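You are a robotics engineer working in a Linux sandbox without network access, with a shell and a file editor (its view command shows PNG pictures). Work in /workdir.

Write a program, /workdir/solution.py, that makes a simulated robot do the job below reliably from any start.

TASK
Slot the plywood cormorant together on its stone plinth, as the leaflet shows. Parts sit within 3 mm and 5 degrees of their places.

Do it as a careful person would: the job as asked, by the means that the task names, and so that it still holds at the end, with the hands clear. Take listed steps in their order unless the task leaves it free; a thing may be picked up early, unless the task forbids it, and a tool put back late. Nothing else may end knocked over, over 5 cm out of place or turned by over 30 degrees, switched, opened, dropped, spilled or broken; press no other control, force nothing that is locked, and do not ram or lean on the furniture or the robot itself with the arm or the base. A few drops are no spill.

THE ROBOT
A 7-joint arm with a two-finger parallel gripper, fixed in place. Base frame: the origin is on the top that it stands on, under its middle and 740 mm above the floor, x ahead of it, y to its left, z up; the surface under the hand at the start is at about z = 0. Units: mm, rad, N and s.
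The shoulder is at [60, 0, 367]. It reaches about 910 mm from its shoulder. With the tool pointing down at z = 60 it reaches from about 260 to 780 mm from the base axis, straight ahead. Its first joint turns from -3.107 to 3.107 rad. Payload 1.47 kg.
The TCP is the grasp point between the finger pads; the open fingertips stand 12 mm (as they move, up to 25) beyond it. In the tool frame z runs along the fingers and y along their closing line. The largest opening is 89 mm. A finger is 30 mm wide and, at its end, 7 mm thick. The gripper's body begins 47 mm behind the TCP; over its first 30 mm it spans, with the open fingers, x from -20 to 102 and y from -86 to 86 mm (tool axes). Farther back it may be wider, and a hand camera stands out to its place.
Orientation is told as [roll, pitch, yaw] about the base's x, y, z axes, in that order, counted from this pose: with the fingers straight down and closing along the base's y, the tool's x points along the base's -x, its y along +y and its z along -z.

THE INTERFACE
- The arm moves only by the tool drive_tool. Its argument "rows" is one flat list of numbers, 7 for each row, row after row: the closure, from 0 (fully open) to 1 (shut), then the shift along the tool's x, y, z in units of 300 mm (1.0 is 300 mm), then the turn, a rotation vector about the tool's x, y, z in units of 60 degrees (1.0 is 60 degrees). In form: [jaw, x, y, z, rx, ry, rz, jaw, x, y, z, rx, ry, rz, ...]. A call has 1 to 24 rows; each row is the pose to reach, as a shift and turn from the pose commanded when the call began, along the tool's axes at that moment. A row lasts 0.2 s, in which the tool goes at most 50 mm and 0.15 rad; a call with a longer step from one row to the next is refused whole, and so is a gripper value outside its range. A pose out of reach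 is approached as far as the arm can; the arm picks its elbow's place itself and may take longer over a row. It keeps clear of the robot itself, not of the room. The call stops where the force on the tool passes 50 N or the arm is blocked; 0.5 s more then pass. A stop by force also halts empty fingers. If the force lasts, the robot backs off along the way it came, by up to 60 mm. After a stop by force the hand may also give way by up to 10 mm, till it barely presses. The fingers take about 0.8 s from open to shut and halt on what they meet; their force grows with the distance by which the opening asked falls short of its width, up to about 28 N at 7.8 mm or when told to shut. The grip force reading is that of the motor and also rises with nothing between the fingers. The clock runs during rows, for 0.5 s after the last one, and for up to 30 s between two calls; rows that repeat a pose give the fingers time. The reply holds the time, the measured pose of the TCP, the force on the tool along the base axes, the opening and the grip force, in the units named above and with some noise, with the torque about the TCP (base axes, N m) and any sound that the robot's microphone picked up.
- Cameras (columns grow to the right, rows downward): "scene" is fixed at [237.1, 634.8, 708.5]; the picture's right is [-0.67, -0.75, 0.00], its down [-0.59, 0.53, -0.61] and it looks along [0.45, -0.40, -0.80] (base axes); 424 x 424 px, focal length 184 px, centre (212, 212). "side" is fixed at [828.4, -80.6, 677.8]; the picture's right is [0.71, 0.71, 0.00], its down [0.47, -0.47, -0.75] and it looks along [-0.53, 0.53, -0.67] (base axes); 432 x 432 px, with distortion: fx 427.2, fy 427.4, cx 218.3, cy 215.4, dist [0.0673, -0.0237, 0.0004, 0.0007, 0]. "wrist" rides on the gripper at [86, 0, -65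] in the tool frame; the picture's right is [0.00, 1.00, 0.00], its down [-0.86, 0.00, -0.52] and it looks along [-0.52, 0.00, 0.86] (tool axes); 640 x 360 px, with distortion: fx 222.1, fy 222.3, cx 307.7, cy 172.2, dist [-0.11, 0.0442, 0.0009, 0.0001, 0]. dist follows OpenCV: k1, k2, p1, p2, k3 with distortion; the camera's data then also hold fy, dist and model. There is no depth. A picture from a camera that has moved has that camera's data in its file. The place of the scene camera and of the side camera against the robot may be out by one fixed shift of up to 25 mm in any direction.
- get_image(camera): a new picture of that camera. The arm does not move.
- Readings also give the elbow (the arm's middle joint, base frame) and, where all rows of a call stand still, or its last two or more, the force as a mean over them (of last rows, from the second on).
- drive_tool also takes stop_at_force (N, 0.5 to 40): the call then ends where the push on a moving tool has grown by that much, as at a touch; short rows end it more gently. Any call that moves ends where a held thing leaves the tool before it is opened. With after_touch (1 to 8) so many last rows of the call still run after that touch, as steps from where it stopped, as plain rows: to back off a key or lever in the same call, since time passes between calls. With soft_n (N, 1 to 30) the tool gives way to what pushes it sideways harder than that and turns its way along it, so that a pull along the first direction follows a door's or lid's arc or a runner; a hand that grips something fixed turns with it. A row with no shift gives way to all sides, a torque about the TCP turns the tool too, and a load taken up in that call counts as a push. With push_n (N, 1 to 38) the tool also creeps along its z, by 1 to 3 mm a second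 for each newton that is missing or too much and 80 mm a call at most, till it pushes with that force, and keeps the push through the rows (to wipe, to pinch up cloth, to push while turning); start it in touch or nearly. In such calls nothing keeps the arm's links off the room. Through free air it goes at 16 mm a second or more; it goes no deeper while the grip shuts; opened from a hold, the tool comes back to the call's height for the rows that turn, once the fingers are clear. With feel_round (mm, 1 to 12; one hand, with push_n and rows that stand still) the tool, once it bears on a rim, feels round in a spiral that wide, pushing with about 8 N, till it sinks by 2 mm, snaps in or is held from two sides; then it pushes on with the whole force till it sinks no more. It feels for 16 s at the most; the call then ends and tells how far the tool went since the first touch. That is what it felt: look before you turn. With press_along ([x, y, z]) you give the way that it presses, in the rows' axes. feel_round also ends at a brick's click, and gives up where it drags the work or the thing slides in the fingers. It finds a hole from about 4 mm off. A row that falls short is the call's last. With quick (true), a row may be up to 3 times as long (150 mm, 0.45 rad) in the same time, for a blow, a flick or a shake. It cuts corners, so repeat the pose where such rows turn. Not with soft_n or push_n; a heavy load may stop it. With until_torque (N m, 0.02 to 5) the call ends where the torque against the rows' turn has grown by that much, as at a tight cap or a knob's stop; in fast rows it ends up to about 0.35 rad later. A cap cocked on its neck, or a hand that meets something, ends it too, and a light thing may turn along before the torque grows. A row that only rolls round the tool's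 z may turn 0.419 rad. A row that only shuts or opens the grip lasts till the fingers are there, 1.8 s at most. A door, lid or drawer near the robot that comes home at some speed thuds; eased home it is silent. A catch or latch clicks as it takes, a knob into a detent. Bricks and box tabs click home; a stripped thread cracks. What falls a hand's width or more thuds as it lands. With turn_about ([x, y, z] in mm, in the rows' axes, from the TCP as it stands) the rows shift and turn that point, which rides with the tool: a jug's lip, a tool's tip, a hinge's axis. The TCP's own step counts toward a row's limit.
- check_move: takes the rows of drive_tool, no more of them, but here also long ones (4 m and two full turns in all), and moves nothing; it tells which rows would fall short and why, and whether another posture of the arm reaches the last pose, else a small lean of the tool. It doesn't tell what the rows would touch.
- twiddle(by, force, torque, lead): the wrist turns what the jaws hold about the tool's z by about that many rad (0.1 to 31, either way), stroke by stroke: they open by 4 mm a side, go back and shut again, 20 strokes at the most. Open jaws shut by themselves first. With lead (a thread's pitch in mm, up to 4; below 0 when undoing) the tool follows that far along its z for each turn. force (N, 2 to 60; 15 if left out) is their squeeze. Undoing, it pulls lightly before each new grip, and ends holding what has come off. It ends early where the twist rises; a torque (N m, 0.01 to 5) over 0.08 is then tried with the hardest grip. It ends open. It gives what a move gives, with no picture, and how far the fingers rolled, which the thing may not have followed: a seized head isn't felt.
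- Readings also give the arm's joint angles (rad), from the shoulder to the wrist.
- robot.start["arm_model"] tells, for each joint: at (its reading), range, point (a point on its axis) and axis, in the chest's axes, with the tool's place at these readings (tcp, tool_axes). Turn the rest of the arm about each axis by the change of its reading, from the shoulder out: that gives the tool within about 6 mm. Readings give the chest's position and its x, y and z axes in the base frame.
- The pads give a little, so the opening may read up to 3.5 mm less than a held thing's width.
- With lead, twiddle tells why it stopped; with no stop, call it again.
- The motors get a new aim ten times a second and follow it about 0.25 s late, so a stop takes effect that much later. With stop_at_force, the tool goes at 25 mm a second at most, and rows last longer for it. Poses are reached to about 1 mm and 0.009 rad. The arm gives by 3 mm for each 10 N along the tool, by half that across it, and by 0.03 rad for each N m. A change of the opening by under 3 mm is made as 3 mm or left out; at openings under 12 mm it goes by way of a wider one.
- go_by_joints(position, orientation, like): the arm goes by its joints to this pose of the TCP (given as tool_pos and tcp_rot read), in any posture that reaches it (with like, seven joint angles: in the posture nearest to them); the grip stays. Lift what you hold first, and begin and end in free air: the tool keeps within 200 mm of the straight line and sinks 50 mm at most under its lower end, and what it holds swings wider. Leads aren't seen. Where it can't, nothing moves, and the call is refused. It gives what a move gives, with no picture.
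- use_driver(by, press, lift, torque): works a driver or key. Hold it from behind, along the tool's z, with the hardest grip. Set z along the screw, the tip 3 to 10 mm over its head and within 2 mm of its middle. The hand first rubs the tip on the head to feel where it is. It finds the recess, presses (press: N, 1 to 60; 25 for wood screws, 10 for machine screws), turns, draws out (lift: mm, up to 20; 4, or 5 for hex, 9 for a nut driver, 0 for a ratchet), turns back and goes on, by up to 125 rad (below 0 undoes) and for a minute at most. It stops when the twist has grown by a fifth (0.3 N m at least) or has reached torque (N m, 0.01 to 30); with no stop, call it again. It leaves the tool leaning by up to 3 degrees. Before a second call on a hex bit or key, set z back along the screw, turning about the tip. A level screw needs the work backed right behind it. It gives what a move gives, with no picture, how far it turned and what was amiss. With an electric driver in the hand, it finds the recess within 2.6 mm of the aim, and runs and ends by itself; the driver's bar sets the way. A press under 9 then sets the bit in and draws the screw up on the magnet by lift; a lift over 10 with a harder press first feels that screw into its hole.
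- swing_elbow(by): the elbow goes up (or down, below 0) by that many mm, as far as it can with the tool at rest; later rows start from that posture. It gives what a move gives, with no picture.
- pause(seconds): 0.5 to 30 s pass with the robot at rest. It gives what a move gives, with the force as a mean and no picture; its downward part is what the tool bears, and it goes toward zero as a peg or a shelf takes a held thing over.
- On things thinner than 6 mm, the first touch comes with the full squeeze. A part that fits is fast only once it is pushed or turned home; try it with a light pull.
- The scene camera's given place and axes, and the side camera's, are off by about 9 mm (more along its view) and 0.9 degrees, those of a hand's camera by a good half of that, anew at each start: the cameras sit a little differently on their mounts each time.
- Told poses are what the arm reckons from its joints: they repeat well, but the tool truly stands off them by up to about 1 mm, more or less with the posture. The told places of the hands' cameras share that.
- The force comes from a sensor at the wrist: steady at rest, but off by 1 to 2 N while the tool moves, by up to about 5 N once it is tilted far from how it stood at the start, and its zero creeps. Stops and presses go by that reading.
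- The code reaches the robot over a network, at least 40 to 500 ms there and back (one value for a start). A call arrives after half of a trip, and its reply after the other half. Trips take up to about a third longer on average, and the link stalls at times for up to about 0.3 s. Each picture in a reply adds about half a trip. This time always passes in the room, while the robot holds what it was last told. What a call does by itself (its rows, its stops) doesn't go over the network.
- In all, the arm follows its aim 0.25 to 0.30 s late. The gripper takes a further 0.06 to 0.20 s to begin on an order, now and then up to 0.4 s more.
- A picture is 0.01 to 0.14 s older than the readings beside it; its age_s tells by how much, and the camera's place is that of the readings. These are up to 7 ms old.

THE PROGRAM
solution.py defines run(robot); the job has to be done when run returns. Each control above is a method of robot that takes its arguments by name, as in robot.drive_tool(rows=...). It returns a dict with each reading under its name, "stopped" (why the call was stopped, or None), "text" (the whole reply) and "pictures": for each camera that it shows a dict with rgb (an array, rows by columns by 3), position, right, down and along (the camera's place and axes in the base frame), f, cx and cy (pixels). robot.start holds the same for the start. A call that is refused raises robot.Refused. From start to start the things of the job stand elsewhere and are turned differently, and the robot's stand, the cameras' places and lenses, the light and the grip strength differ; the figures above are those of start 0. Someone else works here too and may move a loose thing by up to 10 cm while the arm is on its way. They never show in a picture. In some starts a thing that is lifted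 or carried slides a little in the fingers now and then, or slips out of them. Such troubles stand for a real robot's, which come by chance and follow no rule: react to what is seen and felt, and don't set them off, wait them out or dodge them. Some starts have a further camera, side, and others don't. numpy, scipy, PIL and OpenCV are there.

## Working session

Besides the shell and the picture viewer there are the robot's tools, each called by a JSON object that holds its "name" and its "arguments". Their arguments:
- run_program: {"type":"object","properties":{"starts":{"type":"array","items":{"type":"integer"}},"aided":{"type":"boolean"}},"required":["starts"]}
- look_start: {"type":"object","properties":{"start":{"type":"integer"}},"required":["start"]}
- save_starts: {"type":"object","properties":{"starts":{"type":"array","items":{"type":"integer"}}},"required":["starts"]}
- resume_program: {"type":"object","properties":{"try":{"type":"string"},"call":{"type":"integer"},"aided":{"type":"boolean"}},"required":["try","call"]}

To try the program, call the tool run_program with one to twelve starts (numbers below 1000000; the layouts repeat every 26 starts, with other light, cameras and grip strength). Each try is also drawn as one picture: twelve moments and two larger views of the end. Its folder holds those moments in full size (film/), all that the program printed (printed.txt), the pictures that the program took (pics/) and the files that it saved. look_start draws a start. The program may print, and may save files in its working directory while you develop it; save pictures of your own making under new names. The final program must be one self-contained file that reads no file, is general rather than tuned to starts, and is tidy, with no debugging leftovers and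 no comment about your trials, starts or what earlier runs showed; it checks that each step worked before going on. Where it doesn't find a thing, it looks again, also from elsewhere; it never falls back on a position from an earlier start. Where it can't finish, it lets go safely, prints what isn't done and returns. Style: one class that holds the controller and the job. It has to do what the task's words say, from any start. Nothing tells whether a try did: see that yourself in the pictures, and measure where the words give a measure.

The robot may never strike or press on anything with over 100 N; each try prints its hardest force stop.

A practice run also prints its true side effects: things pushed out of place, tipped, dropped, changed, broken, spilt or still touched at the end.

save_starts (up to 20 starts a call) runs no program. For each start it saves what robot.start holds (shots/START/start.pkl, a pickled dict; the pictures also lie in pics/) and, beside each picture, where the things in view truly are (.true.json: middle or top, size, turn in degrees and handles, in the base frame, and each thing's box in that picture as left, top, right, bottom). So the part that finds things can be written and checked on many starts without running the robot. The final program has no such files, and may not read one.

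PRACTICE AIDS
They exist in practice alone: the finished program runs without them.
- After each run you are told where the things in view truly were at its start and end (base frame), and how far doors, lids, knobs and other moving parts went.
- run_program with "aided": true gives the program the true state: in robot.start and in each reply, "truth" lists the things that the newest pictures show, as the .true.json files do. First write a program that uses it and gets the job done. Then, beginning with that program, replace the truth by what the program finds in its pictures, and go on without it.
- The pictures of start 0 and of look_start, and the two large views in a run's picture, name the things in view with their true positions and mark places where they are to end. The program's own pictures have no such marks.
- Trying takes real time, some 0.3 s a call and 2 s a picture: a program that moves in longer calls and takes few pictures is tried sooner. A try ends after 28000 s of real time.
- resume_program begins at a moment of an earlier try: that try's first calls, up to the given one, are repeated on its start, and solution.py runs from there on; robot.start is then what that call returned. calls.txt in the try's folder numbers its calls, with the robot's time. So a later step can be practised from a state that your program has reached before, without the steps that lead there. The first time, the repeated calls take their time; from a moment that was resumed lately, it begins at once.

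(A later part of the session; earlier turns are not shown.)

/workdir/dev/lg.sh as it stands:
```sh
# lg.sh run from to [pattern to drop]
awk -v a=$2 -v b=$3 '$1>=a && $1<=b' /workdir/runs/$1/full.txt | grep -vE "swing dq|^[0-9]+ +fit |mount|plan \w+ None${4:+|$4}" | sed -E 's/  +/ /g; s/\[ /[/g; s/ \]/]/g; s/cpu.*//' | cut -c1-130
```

{"name": "run_program", "arguments": {"starts": [25,2,7,13,15,24,14,4,10,16,17,20], "aided": true}}

```text
start 25: the program ran to its end; ended at 846 s after 386 calls; force stops 0; side effects: none; picture: runs/020_start25/film.png
truly, at the start (base frame, mm): cormorant body section middle [235.0, 265.0, 95.0], turned -180.0 degrees; plywood rib middle [525.0, 490.0, 31.0], turned 180.0 degrees; plywood rib middle [525.0, 415.0, 37.0], turned 180.0 degrees; plywood rib middle [630.0, 415.0, 40.0], turned 180.0 degrees; plywood rib middle [525.0, 340.0, 38.0], turned 180.0 degrees; plywood rib middle [630.0, 490.0, 33.0], turned -180.0 degrees; tail fan middle [630.0, 340.0, 38.0], turned 180.0 degrees; plywood wing middle [98.0, 415.0, 58.0], turned 180.0 degrees; plywood wing middle [88.0, 340.0, 58.0], turned 180.0 degrees; plywood wave middle [90.0, 490.0, 30.0], turned -180.0 degrees; stone plinth middle [330.0, 416.0, 27.0], turned 180.0 degrees; sculpture board middle [330.0, 380.0, 12.0], turned 180.0 degrees; cormorant leaflet middle [364.0, 22.0, 133.0], turned -171.0 degrees
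truly, at the end (base frame, mm): cormorant body section middle [326.0, 408.0, 107.0], turned 180.0 degrees; plywood rib middle [392.0, 408.0, 104.0], turned 90.0 degrees; plywood rib middle [365.0, 408.0, 104.0], turned -89.0 degrees; plywood rib middle [338.0, 408.0, 104.0], turned -89.0 degrees; plywood rib middle [311.0, 408.0, 104.0], turned -90.0 degrees; plywood rib middle [284.0, 408.0, 104.0], turned -93.0 degrees; tail fan middle [422.0, 408.0, 112.0], turned -90.0 degrees; plywood wing middle [353.0, 454.0, 83.0], turned -129.0 degrees; plywood wing middle [348.0, 388.0, 141.0], turned 180.0 degrees; plywood wave middle [330.0, 452.0, 50.0], turned 180.0 degrees; stone plinth middle [330.0, 416.0, 27.0], turned 180.0 degrees; sculpture board middle [330.0, 380.0, 12.0], turned 180.0 degrees
Not done: wing2.
!DROP brown edge>rack30 !brown part slipped out of fingers brown. !DROP wing2 !it found no way there; nothing mov !it found no way there; nothing mov !it found no way there; nothing mov !it found no way there; nothing mov !it found no way there; nothing mov !it found no way there; nothing mov !it found no way there; nothing mov !it found no way there; nothing mov !it found no way there; nothing mov !it found no way there; nothing mov !it found no way there; nothing mov !it found no way there; nothing mov !it found no way there; nothing mov !it found no way there; nothing mov !it found no way there; nothing mov !it found no way there; nothing mov !it found no way there; nothing mov !it found no way there; nothing mov !it found no way there; nothing mov !it found no way there; nothing mov !it found no way there; nothing mov !it found no way there; nothing mov !it found no way there; nothing mov
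t 845.9 pics 82 real 1587 cpu 144 jams 4

start 2: the program ran to its end; ended at 920 s after 442 calls; force stops 0; side effects: none; picture: runs/020_start2/film.png
truly, at the start (base frame, mm): cormorant body section middle [265.0, 465.0, 95.0], turned 90.0 degrees; plywood rib middle [490.0, 175.0, 31.0], turned 90.0 degrees; plywood rib middle [415.0, 175.0, 37.0], turned 90.0 degrees; plywood rib middle [415.0, 70.0, 40.0], turned 90.0 degrees; plywood rib middle [340.0, 175.0, 38.0], turned 90.0 degrees; plywood rib middle [490.0, 70.0, 33.0], turned 90.0 degrees; tail fan middle [340.0, 70.0, 38.0], turned 90.0 degrees; plywood wing middle [415.0, 602.0, 58.0], turned 90.0 degrees; plywood wing middle [340.0, 612.0, 58.0], turned 90.0 degrees; plywood wave middle [490.0, 610.0, 30.0], turned 90.0 degrees; cormorant leaflet middle [20.0, 475.0, 133.0], turned 79.0 degrees; sculpture board middle [380.0, 370.0, 12.0], turned 90.0 degrees; stone plinth middle [416.0, 370.0, 27.0], turned 90.0 degrees
truly, at the end (base frame, mm): cormorant body section middle [410.0, 375.0, 107.0], turned 90.0 degrees; plywood rib middle [410.0, 309.0, 104.0], turned 180.0 degrees; plywood rib middle [410.0, 335.0, 104.0], turned 179.0 degrees; plywood rib middle [410.0, 362.0, 104.0], turned -1.0 degrees; plywood rib middle [410.0, 389.0, 104.0], turned -1.0 degrees; plywood rib middle [410.0, 416.0, 104.0], turned 179.0 degrees; tail fan middle [410.0, 278.0, 112.0], turned 0.0 degrees; plywood wing middle [428.0, 352.0, 142.0], turned 90.0 degrees; plywood wing middle [392.0, 353.0, 142.0], turned 90.0 degrees; plywood wave middle [452.0, 370.0, 50.0], turned -90.0 degrees; stone plinth middle [417.0, 370.0, 27.0], turned 90.0 degrees; sculpture board middle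 [380.0, 370.0, 12.0], turned 90.0 degrees
The cormorant is complete.
!wave part does not sit in its plac !DROP orange edge>foot0 orange. !DROP red red.
t 920.0 pics 104 real 1696 cpu 132 jams 2

start 7: the program ran to its end; ended at 884 s after 374 calls; force stops 0; side effects: none; picture: runs/020_start7/film.png
truly, at the start (base frame, mm): cormorant body section middle [315.0, 465.0, 95.0], turned 90.0 degrees; plywood rib middle [540.0, 175.0, 31.0], turned 90.0 degrees; plywood rib middle [465.0, 175.0, 37.0], turned 90.0 degrees; plywood rib middle [465.0, 70.0, 40.0], turned 90.0 degrees; plywood rib middle [390.0, 175.0, 38.0], turned 90.0 degrees; plywood rib middle [540.0, 70.0, 33.0], turned 90.0 degrees; tail fan middle [390.0, 70.0, 38.0], turned 90.0 degrees; plywood wing middle [465.0, 602.0, 58.0], turned 90.0 degrees; plywood wing middle [390.0, 612.0, 58.0], turned 90.0 degrees; plywood wave middle [540.0, 610.0, 30.0], turned 90.0 degrees; stone plinth middle [466.0, 370.0, 27.0], turned 90.0 degrees; sculpture board middle [430.0, 370.0, 12.0], turned 90.0 degrees
truly, at the end (base frame, mm): cormorant body section middle [460.0, 375.0, 107.0], turned 90.0 degrees; plywood rib middle [460.0, 308.0, 104.0], turned -1.0 degrees; plywood rib middle [460.0, 335.0, 104.0], turned 0.0 degrees; plywood rib middle [460.0, 362.0, 104.0], turned 0.0 degrees; plywood rib middle [460.0, 389.0, 104.0], turned 180.0 degrees; plywood rib middle [460.0, 416.0, 104.0], turned 180.0 degrees; tail fan middle [460.0, 279.0, 112.0], turned 0.0 degrees; plywood wing middle [478.0, 352.0, 142.0], turned 90.0 degrees; plywood wing middle [442.0, 352.0, 142.0], turned 90.0 degrees; plywood wave middle [502.0, 370.0, 50.0], turned 90.0 degrees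; stone plinth middle [466.0, 370.0, 27.0], turned 90.0 degrees; sculpture board middle [430.0, 370.0, 12.0], turned 90.0 degrees; cormorant leaflet middle [105.0, 420.0, 133.0], turned 99.0 degrees
The cormorant is complete.
!DROP white white. !DROP orange orange.
t 883.4 pics 79 real 1594 cpu 115 jams 4

start 13: the program ran to its end; ended at 970 s after 459 calls; force stops 0; side effects: none; picture: runs/020_start13/film.png
truly, at the start (base frame, mm): cormorant body section middle [265.0, 464.0, 95.0], turned 90.0 degrees; plywood rib middle [490.0, 175.0, 31.0], turned 90.0 degrees; plywood rib middle [415.0, 175.0, 37.0], turned 90.0 degrees; plywood rib middle [415.0, 70.0, 40.0], turned 90.0 degrees; plywood rib middle [340.0, 175.0, 38.0], turned 90.0 degrees; plywood rib middle [490.0, 70.0, 33.0], turned 90.0 degrees; tail fan middle [340.0, 70.0, 38.0], turned 90.0 degrees; plywood wing middle [415.0, 602.0, 58.0], turned 90.0 degrees; plywood wing middle [340.0, 612.0, 58.0], turned 90.0 degrees; plywood wave middle [490.0, 610.0, 30.0], turned 90.0 degrees; cormorant leaflet middle [17.0, 444.0, 133.0], turned 81.0 degrees; etching press drive gear middle [-172.0, 750.0, 70.0], turned to 0.0 degrees (shut 0.0, open 360.0)
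truly, at the end (base frame, mm): cormorant body section middle [410.0, 375.0, 107.0], turned 90.0 degrees; plywood rib middle [410.0, 309.0, 104.0], turned 0.0 degrees; plywood rib middle [410.0, 336.0, 104.0], turned -179.0 degrees; plywood rib middle [410.0, 363.0, 104.0], turned -179.0 degrees; plywood rib middle [410.0, 390.0, 104.0], turned -179.0 degrees; plywood rib middle [410.0, 416.0, 104.0], turned 0.0 degrees; tail fan middle [410.0, 278.0, 112.0], turned 0.0 degrees; plywood wing middle [392.0, 352.0, 142.0], turned 90.0 degrees; plywood wing middle [428.0, 353.0, 142.0], turned 90.0 degrees; plywood wave middle [452.0, 370.0, 50.0], turned 90.0 degrees; stone plinth middle [417.0, 370.0, 27.0], turned 90.0 degrees; sculpture board middle [380.0, 370.0, 12.0], turned 90.0 degrees
truly, parts that move: etching press drive gear turns from 0 (shut) to 360 (open) degrees: 0 at the start, 0 to 0 on the way, 0 at the end
The cormorant is complete.
!DROP yellow edge>rack0 yellow. p5 !DROP wing1 edge>rack5 wing1.
t 969.7 pics 95 real 1866 cpu 169 jams 7

start 15: the program ran to its end; ended at 797 s after 405 calls; force stops 0; side effects: none; picture: runs/020_start15/film.png
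truly, at the start (base frame, mm): cormorant body section middle [354.0, -50.0, 95.0], turned 135.0 degrees; plywood rib middle [718.0, -95.0, 31.0], turned 135.0 degrees; plywood rib middle [665.0, -148.0, 37.0], turned 135.0 degrees; plywood rib middle [739.0, -222.0, 40.0], turned 135.0 degrees; plywood rib middle [612.0, -201.0, 38.0], turned 135.0 degrees; plywood rib middle [792.0, -169.0, 33.0], turned 135.0 degrees; tail fan middle [686.0, -275.0, 38.0], turned 135.0 degrees; plywood wing middle [363.0, 154.0, 58.0], turned 135.0 degrees; plywood wing middle [303.0, 108.0, 58.0], turned 135.0 degrees; plywood wave middle [410.0, 212.0, 30.0], turned 135.0 degrees; cormorant leaflet middle [282.0, -235.0, 133.0], turned 136.0 degrees; stone plinth middle [528.0, -9.0, 27.0], turned 135.0 degrees; sculpture board middle [502.0, -35.0, 12.0], turned 135.0 degrees
truly, at the end (base frame, mm): cormorant body section middle [520.0, -11.0, 107.0], turned 135.0 degrees; plywood rib middle [567.0, -58.0, 104.0], turned -134.0 degrees; plywood rib middle [548.0, -39.0, 104.0], turned -132.0 degrees; plywood rib middle [529.0, -19.0, 104.0], turned -132.0 degrees; plywood rib middle [510.0, 0.0, 104.0], turned 48.0 degrees; plywood rib middle [491.0, 19.0, 104.0], turned -135.0 degrees; tail fan middle [589.0, -79.0, 112.0], turned -135.0 degrees; plywood wing middle [548.0, -13.0, 142.0], turned 135.0 degrees; plywood wing middle [524.0, -40.0, 142.0], turned 135.0 degrees; plywood wave middle [553.0, 16.0, 50.0], turned 135.0 degrees; stone plinth middle [528.0, -9.0, 27.0], turned 135.0 degrees; sculpture board middle [502.0, -35.0, 12.0], turned 135.0 degrees; cormorant leaflet middle [282.0, -235.0, 133.0], turned 136.0 degrees
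The cormorant is complete.
!wave part does not sit in its plac !DROP yellow yellow. !DROP orange orange.
t 796.5 pics 93 real 1442 cpu 99 jams 0

start 24: the program ran to its end; ended at 844 s after 417 calls; force stops 0; side effects: none; picture: runs/020_start24/film.png
truly, at the start (base frame, mm): cormorant body section middle [354.0, -50.0, 95.0], turned 135.0 degrees; plywood rib middle [718.0, -95.0, 31.0], turned 135.0 degrees; plywood rib middle [665.0, -148.0, 37.0], turned 135.0 degrees; plywood rib middle [739.0, -222.0, 40.0], turned 135.0 degrees; plywood rib middle [612.0, -201.0, 38.0], turned 135.0 degrees; plywood rib middle [792.0, -169.0, 33.0], turned 135.0 degrees; tail fan middle [686.0, -275.0, 38.0], turned 135.0 degrees; plywood wing middle [363.0, 154.0, 58.0], turned 135.0 degrees; plywood wing middle [303.0, 108.0, 58.0], turned 135.0 degrees; plywood wave middle [410.0, 212.0, 30.0], turned 135.0 degrees; stone plinth middle [528.0, -9.0, 27.0], turned 135.0 degrees; sculpture board middle [502.0, -35.0, 12.0], turned 135.0 degrees; cormorant leaflet middle [296.0, -272.0, 133.0], turned 139.0 degrees
truly, at the end (base frame, mm): cormorant body section middle [520.0, -10.0, 107.0], turned 135.0 degrees; plywood rib middle [567.0, -58.0, 104.0], turned 45.0 degrees; plywood rib middle [548.0, -39.0, 104.0], turned -136.0 degrees; plywood rib middle [529.0, -19.0, 104.0], turned -136.0 degrees; plywood rib middle [510.0, 0.0, 104.0], turned 44.0 degrees; plywood rib middle [491.0, 19.0, 104.0], turned -135.0 degrees; tail fan middle [588.0, -79.0, 112.0], turned -135.0 degrees; plywood wing middle [523.0, -39.0, 142.0], turned 135.0 degrees; plywood wing middle [549.0, -14.0, 142.0], turned 135.0 degrees; plywood wave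 middle [553.0, 16.0, 50.0], turned 135.0 degrees; stone plinth middle [528.0, -9.0, 27.0], turned 135.0 degrees; sculpture board middle [502.0, -35.0, 12.0], turned 135.0 degrees; cormorant leaflet middle [296.0, -272.0, 133.0], turned 139.0 degrees
The cormorant is complete.
!DROP yellow yellow. !DROP brown edge>board90 edge>foot30 brown.
t 843.9 pics 92 real 1631 cpu 152 jams 0

start 14: the program ran to its end; ended at 1005 s after 386 calls; force stops 0; side effects: none; picture: runs/020_start14/film.png
truly, at the start (base frame, mm): cormorant body section middle [285.0, 215.0, 95.0], turned -180.0 degrees; plywood rib middle [575.0, 440.0, 31.0], turned 180.0 degrees; plywood rib middle [575.0, 365.0, 37.0], turned 180.0 degrees; plywood rib middle [680.0, 365.0, 40.0], turned 180.0 degrees; plywood rib middle [575.0, 290.0, 38.0], turned 180.0 degrees; plywood rib middle [680.0, 440.0, 33.0], turned -180.0 degrees; tail fan middle [680.0, 290.0, 38.0], turned 180.0 degrees; plywood wing middle [148.0, 365.0, 58.0], turned 180.0 degrees; plywood wing middle [138.0, 290.0, 58.0], turned 180.0 degrees; plywood wave middle [140.0, 440.0, 30.0], turned -180.0 degrees; cormorant leaflet middle [427.0, -6.0, 133.0], turned -164.0 degrees; sculpture board middle [380.0, 330.0, 12.0], turned 180.0 degrees; stone plinth middle [380.0, 366.0, 27.0], turned 180.0 degrees
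truly, at the end (base frame, mm): cormorant body section middle [376.0, 360.0, 107.0], turned -180.0 degrees; plywood rib middle [575.0, 440.0, 31.0], turned 180.0 degrees; plywood rib middle [575.0, 365.0, 37.0], turned 180.0 degrees; plywood rib middle [680.0, 365.0, 40.0], turned 180.0 degrees; plywood rib middle [42.0, 399.0, 15.0], turned 26.0 degrees; plywood rib middle [335.0, 360.0, 104.0], turned 92.0 degrees; tail fan middle [680.0, 290.0, 38.0], turned 180.0 degrees; plywood wing middle [151.0, 365.0, 58.0], turned -179.0 degrees; plywood wing middle [138.0, 290.0, 58.0], turned 180.0 degrees; plywood wave middle [380.0, 402.0, 50.0], turned 0.0 degrees; stone plinth middle [380.0, 367.0, 27.0], turned 180.0 degrees; sculpture board middle [380.0, 330.0, 12.0], turned 180.0 degrees
Not done: yellow, orange, red, brown, tail, wing1, wing2.
!DROP white edge>board90 edge>foot0 white. !DROP yellow edge>foot0 !yellow part slipped out of fingers edge>foot30 !yellow part slipped out of fingers edge>board90 edge>foot0 !yellow part slipped out of fingers !arm stopped short (None) !arm stopped short (None) !arm stopped short (None) !arm stopped short (None) !arm stopped short (None) !arm stopped short (None) !arm stopped short (None) !arm stopped short (None) !arm stopped short (None) !arm stopped short (None) !arm stopped short (None) !arm stopped short (None) !arm stopped short (None) !arm stopped short (None) !arm stopped short (None) !arm stopped short (None) !arm stopped short (None) !arm stopped short (None)
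t 1004.7 pics 92 real 1666 cpu 217 jams 1

start 4: the program ran to its end; ended at 1406 s after 656 calls; force stops 0; side effects: none; picture: runs/020_start4/film.png
truly, at the start (base frame, mm): cormorant body section middle [354.0, -50.0, 95.0], turned 135.0 degrees; plywood rib middle [718.0, -95.0, 31.0], turned 135.0 degrees; plywood rib middle [665.0, -148.0, 37.0], turned 135.0 degrees; plywood rib middle [739.0, -222.0, 40.0], turned 135.0 degrees; plywood rib middle [612.0, -201.0, 38.0], turned 135.0 degrees; plywood rib middle [792.0, -169.0, 33.0], turned 135.0 degrees; tail fan middle [686.0, -275.0, 38.0], turned 135.0 degrees; plywood wing middle [363.0, 154.0, 58.0], turned 135.0 degrees; plywood wing middle [303.0, 108.0, 58.0], turned 135.0 degrees; plywood wave middle [410.0, 212.0, 30.0], turned 135.0 degrees; cormorant leaflet middle [288.0, -262.0, 133.0], turned 136.0 degrees; sculpture board middle [502.0, -35.0, 12.0], turned 135.0 degrees; stone plinth middle [528.0, -9.0, 27.0], turned 135.0 degrees
truly, at the end (base frame, mm): cormorant body section middle [519.0, -11.0, 107.0], turned 135.0 degrees; plywood rib middle [567.0, -58.0, 104.0], turned 45.0 degrees; plywood rib middle [547.0, -39.0, 104.0], turned -134.0 degrees; plywood rib middle [528.0, -20.0, 104.0], turned 46.0 degrees; plywood rib middle [509.0, -1.0, 104.0], turned -134.0 degrees; plywood rib middle [490.0, 18.0, 104.0], turned -135.0 degrees; tail fan middle [588.0, -79.0, 112.0], turned 45.0 degrees; plywood wing middle [548.0, -14.0, 142.0], turned 135.0 degrees; plywood wing middle [523.0, -40.0, 142.0], turned 136.0 degrees; plywood wave middle [552.0, 16.0, 50.0], turned 135.0 degrees; stone plinth middle [527.0, -10.0, 27.0], turned 135.0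 degrees; sculpture board middle [502.0, -35.0, 12.0], turned 135.0 degrees; cormorant leaflet middle [288.0, -262.0, 133.0], turned 136.0 degrees
The cormorant is complete.
!DROP yellow yellow. !orange part slipped out of fingers !DROP brown edge>board90 edge>foot0 !fingers missed brown part edge>foot30 !brown part slipped out of fingers edge>board90 edge>foot30 !brown part slipped out of fingers edge>rack30 !fingers met something beside brown edge>foot30 brown. !wing1 part slipped out of fingers
t 1406.0 pics 148 real 2495 cpu 313 jams 2

start 10: the program ran to its end; ended at 1363 s after 407 calls; force stops 0; side effects: none; picture: runs/020_start10/film.png
truly, at the start (base frame, mm): cormorant body section middle [215.0, 464.0, 95.0], turned 90.0 degrees; plywood rib middle [440.0, 175.0, 31.0], turned 90.0 degrees; plywood rib middle [365.0, 175.0, 37.0], turned 90.0 degrees; plywood rib middle [365.0, 70.0, 40.0], turned 90.0 degrees; plywood rib middle [290.0, 175.0, 38.0], turned 90.0 degrees; plywood rib middle [440.0, 70.0, 33.0], turned 90.0 degrees; tail fan middle [290.0, 70.0, 38.0], turned 90.0 degrees; plywood wing middle [365.0, 602.0, 58.0], turned 90.0 degrees; plywood wing middle [290.0, 612.0, 58.0], turned 90.0 degrees; plywood wave middle [440.0, 610.0, 30.0], turned 90.0 degrees; cormorant leaflet middle [-2.0, 426.0, 133.0], turned 99.0 degrees
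truly, at the end (base frame, mm): cormorant body section middle [458.0, 440.0, 33.0], turned 144.0 degrees; plywood rib middle [440.0, 175.0, 31.0], turned 90.0 degrees; plywood rib middle [365.0, 175.0, 37.0], turned 90.0 degrees; plywood rib middle [365.0, 70.0, 40.0], turned 90.0 degrees; plywood rib middle [290.0, 175.0, 38.0], turned 90.0 degrees; plywood rib middle [440.0, 70.0, 33.0], turned 90.0 degrees; tail fan middle [290.0, 70.0, 38.0], turned 90.0 degrees; plywood wing middle [365.0, 602.0, 58.0], turned 90.0 degrees; plywood wing middle [290.0, 612.0, 58.0], turned 90.0 degrees; plywood wave middle [402.0, 370.0, 50.0], turned -90.0 degrees; stone plinth middle [367.0, 369.0, 27.0], turned 90.0 degrees; sculpture board middle [330.0, 370.0, 12.0], turned 90.0 degrees
Not done: body, white, yellow, orange, red, brown, tail, wing1, wing2.
p5 !body part does not sit in its plac !body part cannot be taken from whe !body part cannot be taken from whe !body part cannot be taken from whe !body part cannot be taken from whe !body part cannot be taken from whe !body part cannot be taken from whe !body part cannot be taken from whe !body part cannot be taken from whe !body part cannot be taken from whe !body part cannot be taken from whe !body part cannot be taken from whe !body part cannot be taken from whe !body part cannot be taken from whe !body part cannot be taken from whe !body part cannot be taken from whe !body part cannot be taken from whe !body part cannot be taken from whe !body part cannot be taken from whe !body part cannot be taken from whe !body part cannot be taken from whe !body part cannot be taken from whe !body part cannot be taken from whe !body part cannot be taken from whe
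t 1362.7 pics 169 real 2764 cpu 742 jams 4

start 16: the program ran to its end; ended at 777 s after 365 calls; force stops 0; side effects: none; picture: runs/020_start16/film.png
truly, at the start (base frame, mm): cormorant body section middle [315.0, 464.0, 95.0], turned 90.0 degrees; plywood rib middle [540.0, 175.0, 31.0], turned 90.0 degrees; plywood rib middle [465.0, 175.0, 37.0], turned 90.0 degrees; plywood rib middle [465.0, 70.0, 40.0], turned 90.0 degrees; plywood rib middle [390.0, 175.0, 38.0], turned 90.0 degrees; plywood rib middle [540.0, 70.0, 33.0], turned 90.0 degrees; tail fan middle [390.0, 70.0, 38.0], turned 90.0 degrees; plywood wing middle [465.0, 602.0, 58.0], turned 90.0 degrees; plywood wing middle [390.0, 612.0, 58.0], turned 90.0 degrees; plywood wave middle [540.0, 610.0, 30.0], turned 90.0 degrees; cormorant leaflet middle [136.0, 360.0, 133.0], turned 88.0 degrees; etching press drive gear middle [-122.0, 750.0, 70.0], turned to 0.0 degrees (shut 0.0, open 360.0)
truly, at the end (base frame, mm): cormorant body section middle [460.0, 375.0, 107.0], turned 90.0 degrees; plywood rib middle [460.0, 308.0, 104.0], turned 0.0 degrees; plywood rib middle [460.0, 336.0, 104.0], turned -180.0 degrees; plywood rib middle [460.0, 363.0, 104.0], turned 0.0 degrees; plywood rib middle [460.0, 390.0, 104.0], turned -180.0 degrees; plywood rib middle [460.0, 416.0, 104.0], turned 179.0 degrees; tail fan middle [460.0, 278.0, 112.0], turned 0.0 degrees; plywood wing middle [478.0, 353.0, 142.0], turned 90.0 degrees; plywood wing middle [442.0, 352.0, 142.0], turned 90.0 degrees; plywood wave middle [502.0, 370.0, 50.0], turned 90.0 degrees; stone plinth middle [467.0, 370.0, 27.0], turned 90.0 degrees; sculpture board middle [430.0, 370.0, 12.0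], turned 90.0 degrees; cormorant leaflet middle [136.0, 360.0, 133.0], turned 88.0 degrees
truly, parts that move: etching press drive gear turns from 0 (shut) to 360 (open) degrees: 0 at the start, 0 to 0 on the way, 0 at the end
The cormorant is complete.
!DROP brown brown. !DROP tail tail.
t 777.0 pics 80 real 1387 cpu 91 jams 2

start 17: the program ran to its end; ended at 1618 s after 683 calls; force stops 0; side effects: none; picture: runs/020_start17/film.png
truly, at the start (base frame, mm): cormorant body section middle [235.0, 265.0, 95.0], turned -180.0 degrees; plywood rib middle [525.0, 490.0, 31.0], turned 180.0 degrees; plywood rib middle [525.0, 415.0, 37.0], turned 180.0 degrees; plywood rib middle [630.0, 415.0, 40.0], turned 180.0 degrees; plywood rib middle [525.0, 340.0, 38.0], turned 180.0 degrees; plywood rib middle [630.0, 490.0, 33.0], turned -180.0 degrees; tail fan middle [630.0, 340.0, 38.0], turned 180.0 degrees; plywood wing middle [98.0, 415.0, 58.0], turned 180.0 degrees; plywood wing middle [88.0, 340.0, 58.0], turned 180.0 degrees; plywood wave middle [90.0, 490.0, 30.0], turned -180.0 degrees; sculpture board middle [330.0, 380.0, 12.0], turned 180.0 degrees; stone plinth middle [330.0, 416.0, 27.0], turned 180.0 degrees; cormorant leaflet middle [634.0, -97.0, 133.0], turned 150.0 degrees
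truly, at the end (base frame, mm): cormorant body section middle [326.0, 410.0, 107.0], turned 180.0 degrees; plywood rib middle [392.0, 410.0, 104.0], turned -90.0 degrees; plywood rib middle [366.0, 410.0, 104.0], turned 90.0 degrees; plywood rib middle [339.0, 410.0, 104.0], turned 90.0 degrees; plywood rib middle [312.0, 410.0, 104.0], turned 90.0 degrees; plywood rib middle [285.0, 410.0, 104.0], turned -89.0 degrees; tail fan middle [423.0, 410.0, 112.0], turned 90.0 degrees; plywood wing middle [348.0, 392.0, 142.0], turned 180.0 degrees; plywood wing middle [349.0, 428.0, 142.0], turned 180.0 degrees; plywood wave middle [330.0, 452.0, 50.0], turned -180.0 degrees; stone plinth middle [330.0, 416.0, 27.0], turned 180.0 degrees; sculpture board middle [330.0, 380.0, 12.0], turned 180.0 degrees
The cormorant is complete.
!DROP yellow edge>board90 edge>foot0 !it found no way there; nothing mov edge>foot0 !it found no way there; nothing mov edge>foot0 !it found no way there; nothing mov edge>foot0 !it found no way there; nothing mov edge>foot0 !it found no way there; nothing mov edge>foot0 !it found no way there; nothing mov edge>foot0 !it found no way there; nothing mov edge>foot0 !it found no way there; nothing mov edge>foot0 !it found no way there; nothing mov edge>foot0 !it found no way there; nothing mov edge>foot0 !yellow part slipped out of fingers edge>board90 !yellow part slipped out of fingers edge>foot0 !fingers missed yellow part edge>foot0 yellow. !DROP orange orange.
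t 1617.4 pics 175 real 2757 cpu 365 jams 0

start 20: the program ran to its end; ended at 975 s after 253 calls; force stops 0; side effects: none; picture: runs/020_start20/film.png
truly, at the start (base frame, mm): cormorant body section middle [235.0, 265.0, 95.0], turned -180.0 degrees; plywood rib middle [525.0, 490.0, 31.0], turned 180.0 degrees; plywood rib middle [525.0, 415.0, 37.0], turned 180.0 degrees; plywood rib middle [630.0, 415.0, 40.0], turned 180.0 degrees; plywood rib middle [525.0, 340.0, 38.0], turned 180.0 degrees; plywood rib middle [630.0, 490.0, 33.0], turned -180.0 degrees; tail fan middle [630.0, 340.0, 38.0], turned 180.0 degrees; plywood wing middle [98.0, 415.0, 58.0], turned 180.0 degrees; plywood wing middle [88.0, 340.0, 58.0], turned 180.0 degrees; plywood wave middle [90.0, 490.0, 30.0], turned -180.0 degrees; stone plinth middle [330.0, 416.0, 27.0], turned 180.0 degrees; sculpture board middle [330.0, 380.0, 12.0], turned 180.0 degrees; cormorant leaflet middle [392.0, 31.0, 133.0], turned -169.0 degrees
truly, at the end (base frame, mm): cormorant body section middle [155.0, 355.0, 21.0], turned -115.0 degrees; plywood rib middle [525.0, 490.0, 31.0], turned 180.0 degrees; plywood rib middle [525.0, 415.0, 37.0], turned 180.0 degrees; plywood rib middle [630.0, 415.0, 40.0], turned 180.0 degrees; plywood rib middle [525.0, 340.0, 38.0], turned 180.0 degrees; plywood rib middle [630.0, 490.0, 33.0], turned 180.0 degrees; tail fan middle [630.0, 340.0, 38.0], turned 180.0 degrees; plywood wing middle [98.0, 415.0, 58.0], turned 180.0 degrees; plywood wing middle [88.0, 345.0, 58.0], turned 180.0 degrees; plywood wave middle [330.0, 452.0, 50.0], turned -180.0 degrees; stone plinth middle [330.0, 416.0, 27.0], turned -180.0 degrees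; sculpture board middle [330.0, 380.0, 12.0], turned 180.0 degrees
Not done: body, white, yellow, orange, red, brown, tail, wing1, wing2.
!DROP body !body part cannot be taken from whe !body part cannot be taken from whe !body part cannot be taken from whe !body part cannot be taken from whe !body part cannot be taken from whe !body part cannot be taken from whe !body part cannot be taken from whe !body part cannot be taken from whe !body part cannot be taken from whe !body part cannot be taken from whe !body part cannot be taken from whe !body part cannot be taken from whe !body part cannot be taken from whe !body part cannot be taken from whe !body part cannot be taken from whe !body part cannot be taken from whe !body part cannot be taken from whe !body part cannot be taken from whe !body part cannot be taken from whe !body part cannot be taken from whe !body part cannot be taken from whe !body part cannot be taken from whe !body part cannot be taken from whe
t 974.7 pics 114 real 1981 cpu 617 jams 0
```

```bash
cd /workdir; grep -n -m2 -B6 "no way there" runs/020_start25/full.txt | sed -E 's/  +/ /g' | cut -c1-250; grep -n -m1 -A3 -B3 "found no way" runs/020_start25/calls.txt | cut -c1-300; echo; grep -m2 -B5 "no way there" runs/020_start17/full.txt | sed -E 's/  +/ /g' | cut -c1-200; echo; grep -m2 -B7 "arm stopped short" runs/020_start14/full.txt | sed -E 's/  +/ /g' | cut -c1-200; tail -3 runs/020_start25/calls.txt | cut -c1-300
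```

```text
378-807 fit wing2 1 [78, 79, 80, 81] [-1.7 -0.5 3.6 1.6 0.1 -0.2] 0.11
379-807 fit wing2 1 [78, 79, 80, 81] [-0.1 -1.1 -6.7 0.8 -0.7 -2.1] 0.17
380-807 fit wing2 1 [78, 79, 80, 81] [-3.3 -0.6 -2.6 0.8 4.4 -1.2] 0.17
381-807 fit wing2 1 [78, 79, 80, 81] [ 4.4 -0.6 -5.5 1. -8.1 -0.7] 0.15
382-807 fit wing2 1 [78, 79, 80, 81] [ 4.8 0. -8. -0.3 -10.3 0.7] 0.17
383-807 mount [ 2.2 -5. -3.8 -0.2 -0.5 -0.3] ground 11.6 missing []
384:807 SETBACK it found no way there; nothing moved
385:807 SETBACK it found no way there; nothing moved

409 fit yellow 1 6 [ 0. 0. -0. 0. 20. -0.] 0.97
409 located yellow [ 1. -0.3 1.2] tilt 90 est tilt 90 lean 90 [-344.1 50.5 3.3]
409 plan yellow None cpu 0.0
409 plan yellow rise 0.0 [ -1.6 20.9 29.9 -20.1 -42.9 -90.7] cpu 3.3
409 TRANSFER yellow edge>foot0 tilts 50 42 open 72 exit [ 0. 0. 45.]
423 SETBACK it found no way there; nothing moved
--
450 fit yellow 1 6 [ 0. -0. -0. 0. 20. -0.] 0.98
450 located yellow [ 1.1 -0.3 1.2] tilt 90 est tilt 90 lean 90 [-344.1 50.6 3.3]
450 plan yellow None cpu 0.0
450 plan yellow rise 0.0 [ -1.6 20.9 29.9 -20.1 -42.9 -90.7] cpu 3.8
450 TRANSFER yellow edge>foot0 tilts 50 42 open 72 exit [ 0. 0. 45.]
470 SETBACK it found no way there; nothing moved

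959 swing dq 3.08 t 4.5 err 0.02 [0.4 0.2]
971 picked yellow 59.5 [-0.6 -0. -1.2] tilt 90
971 stopped stopped in row 23: the held thing left the tool; the commanded pose is now the m
977 SETBACK the yellow part slipped out of the fingers
980 STOP None [0.2, 0.1, 0.0] [ 0. 0. -45. 0. 0. 0.] [1.864, 0.328, 0.155, 2.621, -1.618, 0.843, 1.333]
980 survey
981 STOP None [0.2, 0.3, 0.0] [ 5.3 130.8 -123.1 -0.1 -0.1 -0.1] [1.792, 0.246, 0.225, 2.651, -1.573, 0.845, 1.264]
981 SETBACK the arm stopped short (None)
981 survey
983 STOP None [0.1, 0.0, 0.0] [ 4.7 131.8 -123. 0.1 0.1 0. ] [1.794, 0.248, 0.225, 2.651, -1.571, 0.846, 1.264]
983 SETBACK the arm stopped short (None)
361 807.0 s go_by_joints
362 807.3 s get_image
363 845.9 s drive_tool
```

```bash
cd /workdir && bash dev/lg.sh 020_start10 0 330 plan; echo; bash dev/lg.sh 020_start2 0 200 plan; echo; bash dev/lg.sh 020_start15 0 200 plan; echo;  bash dev/lg.sh 020_start20 100 300 plan
```

```text
63 located wave [0.8 -0.4 0.] tilt 0 est tilt 0 lean 0 [240.8 -108.4 13.4]
76 picked wave 6.0 [0.2 -0.1 0.3] tilt 1
92 peck 0.9 rise 0.0 at [0.1 -0.9] [-0.1 1.4 0.1] tilt 0 
101 INSPECT wave True [-0.1 0.5 0.] tilt 0
107 located body [-0.4 0.6 -0.2] tilt 0 est tilt 0 lean 0 [98.4 117.1 75.7]
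124 picked body 6.0 [-3.1 0.9 -22.2] tilt 3
138 peck 27.1 rise 0.0 at [18. -5.1] [-7.5 0.7 -18.1] tilt 17 
154 peck 27.5 rise 0.0 at [9.8 -4.8] [-9.6 1.1 -17.6] tilt 22 
168 peck 23.7 rise 0.0 at [14.7 -2.5] [-11.6 0.2 -14.7] tilt 31 
183 peck 21.5 rise 0.0 at [17.2 -1.6] [-13.1 0.6 -12.5] tilt 38 R
197 peck 15.1 rise 0.0 at [26.3 -2.3] [-14.4 0.2 -9.2] tilt 48 R
224 INSPECT body False [19.3 4.5 -1.2] tilt 50
224 SETBACK the body part does not sit in its place
251 INSPECT body False [65.9 -97.7 -74.2] tilt 109
277 located body [-0.2 -0.6 1.] tilt 109 est tilt 109 lean 66 [66.2 -118. 25.5]
277 SETBACK the body part cannot be taken from where it is
326 located body [-0.1 -0.8 1.] tilt 109 est tilt 109 lean 66 [66.2 -118.1 25.7]
326 SETBACK the body part cannot be taken from where it is

69 located wave [-0.5 -1. 0.] tilt 0 est tilt 0 lean 0 [240.5 -108. 13.4]
86 picked wave 6.1 [-0.6 -0.4 -0.4] tilt 1
106 peck 3.2 rise 0.0 at [1.3 0.3] [-2.5 0.2 0.8] tilt 3 
128 INSPECT wave False [0.1 0.5 4.] tilt 3
128 SETBACK the wave part does not sit in its place
145 INSPECT wave False [0.1 0.5 4.] tilt 3
160 located wave [0.4 -0.8 -0.6] tilt 3 est tilt 3 lean 0 [0.6 -70.1 38.1]
185 picked wave 6.1 [0.2 -0.6 -0.8] tilt 3
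192 peck 0.9 rise 0.0 at [-0.1 0.1] [-0.1 -0.6 -0.9] tilt 0 

74 located wave [0.2 -0.7 0.] tilt 0 est tilt 0 lean 0 [239.9 -108.9 13.4]
88 picked wave 6.0 [0.4 -0.1 0.2] tilt 1
104 peck 3.2 rise 0.0 at [1.1 -0.5] [-1.4 0.6 -0.2] tilt 3 
124 INSPECT wave False [-0.1 0.1 3.] tilt 3
124 SETBACK the wave part does not sit in its place
140 INSPECT wave False [-0.1 0.1 3.] tilt 3
154 located wave [-0.2 -0.4 -1.9] tilt 3 est tilt 3 lean 0 [-0.8 -70.8 38.4]
180 picked wave 6.0 [-0.5 -0.4 -1.9] tilt 3

104 INSPECT wave True [-0.1 -0.5 0.] tilt 0
110 located body [0.7 -0.3 -0.1] tilt 0 est tilt 0 lean 0 [-99.1 -116.9 75.7]
124 picked body 6.1 [-0.1 -0.7 0.3] tilt 0
126 DROP body 0.24 [262.6 311.9 228.7]
126 SETBACK DROP body
130 survey
183 located body [-1.1 -1.1 1.] tilt 87 est tilt 86 lean 86 [-169.5 -34.9 9.7]
183 SETBACK the body part cannot be taken from where it is
219 located body [-1.2 -1. 1.1] tilt 87 est tilt 86 lean 86 [-169.5 -35. 9.7]
219 SETBACK the body part cannot be taken from where it is
254 located body [-1.3 -0.9 1.1] tilt 87 est tilt 86 lean 86 [-169.5 -35.1 9.6]
254 SETBACK the body part cannot be taken from where it is
293 located body [-1.3 -0.8 1.1] tilt 87 est tilt 86 lean 86 [-169.5 -35.1 9.5]
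293 SETBACK the body part cannot be taken from where it is
```

```bash
cd /workdir; ls; wc -l src/*.py; cat dev/build.py; cat dev/ed.py
```

```text
data
dev
pics
runs
shots
solution.py
src
start0
tmp
   84 src/a_geometry.py
  134 src/b2_solids.py
   22 src/b3_paint.py
   80 src/b4_grips.py
   84 src/b_shapes.py
  178 src/c_motion.py
  263 src/d_vision.py
  527 src/e_job.py
 1372 total
"""python dev/build.py [harness]  -> solution.py"""
import sys,glob
src=''.join(open(f).read() for f in sorted(glob.glob('/workdir/src/*.py'),key=lambda f:f.replace('b_shapes','b1')))
for h in sys.argv[1:]: src+='\n\n'+open(f'/workdir/dev/{h}.py').read()
open('/workdir/solution.py','w').write(src); compile(src,'solution.py','exec'); print(src.count('\n'),'lines')
V='/workdir/src/d_vision.py'; J='/workdir/src/e_job.py'; M='/workdir/src/c_motion.py'; B='/workdir/src/b_shapes.py'; G='/workdir/src/b4_grips.py'; S='/workdir/src/b2_solids.py'; A='/workdir/src/a_geometry.py'; H='/workdir/dev/h.py'
def sub(f,a,b):
    s=open(f).read(); assert s.count(a)==1,(f,a,s.count(a)); open(f,'w').write(s.replace(a,b))
def between(f,a,b,new):
    s=open(f).read(); i=s.index(a); j=s.index(b,i); open(f,'w').write(s[:i]+new+s[j:])
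```

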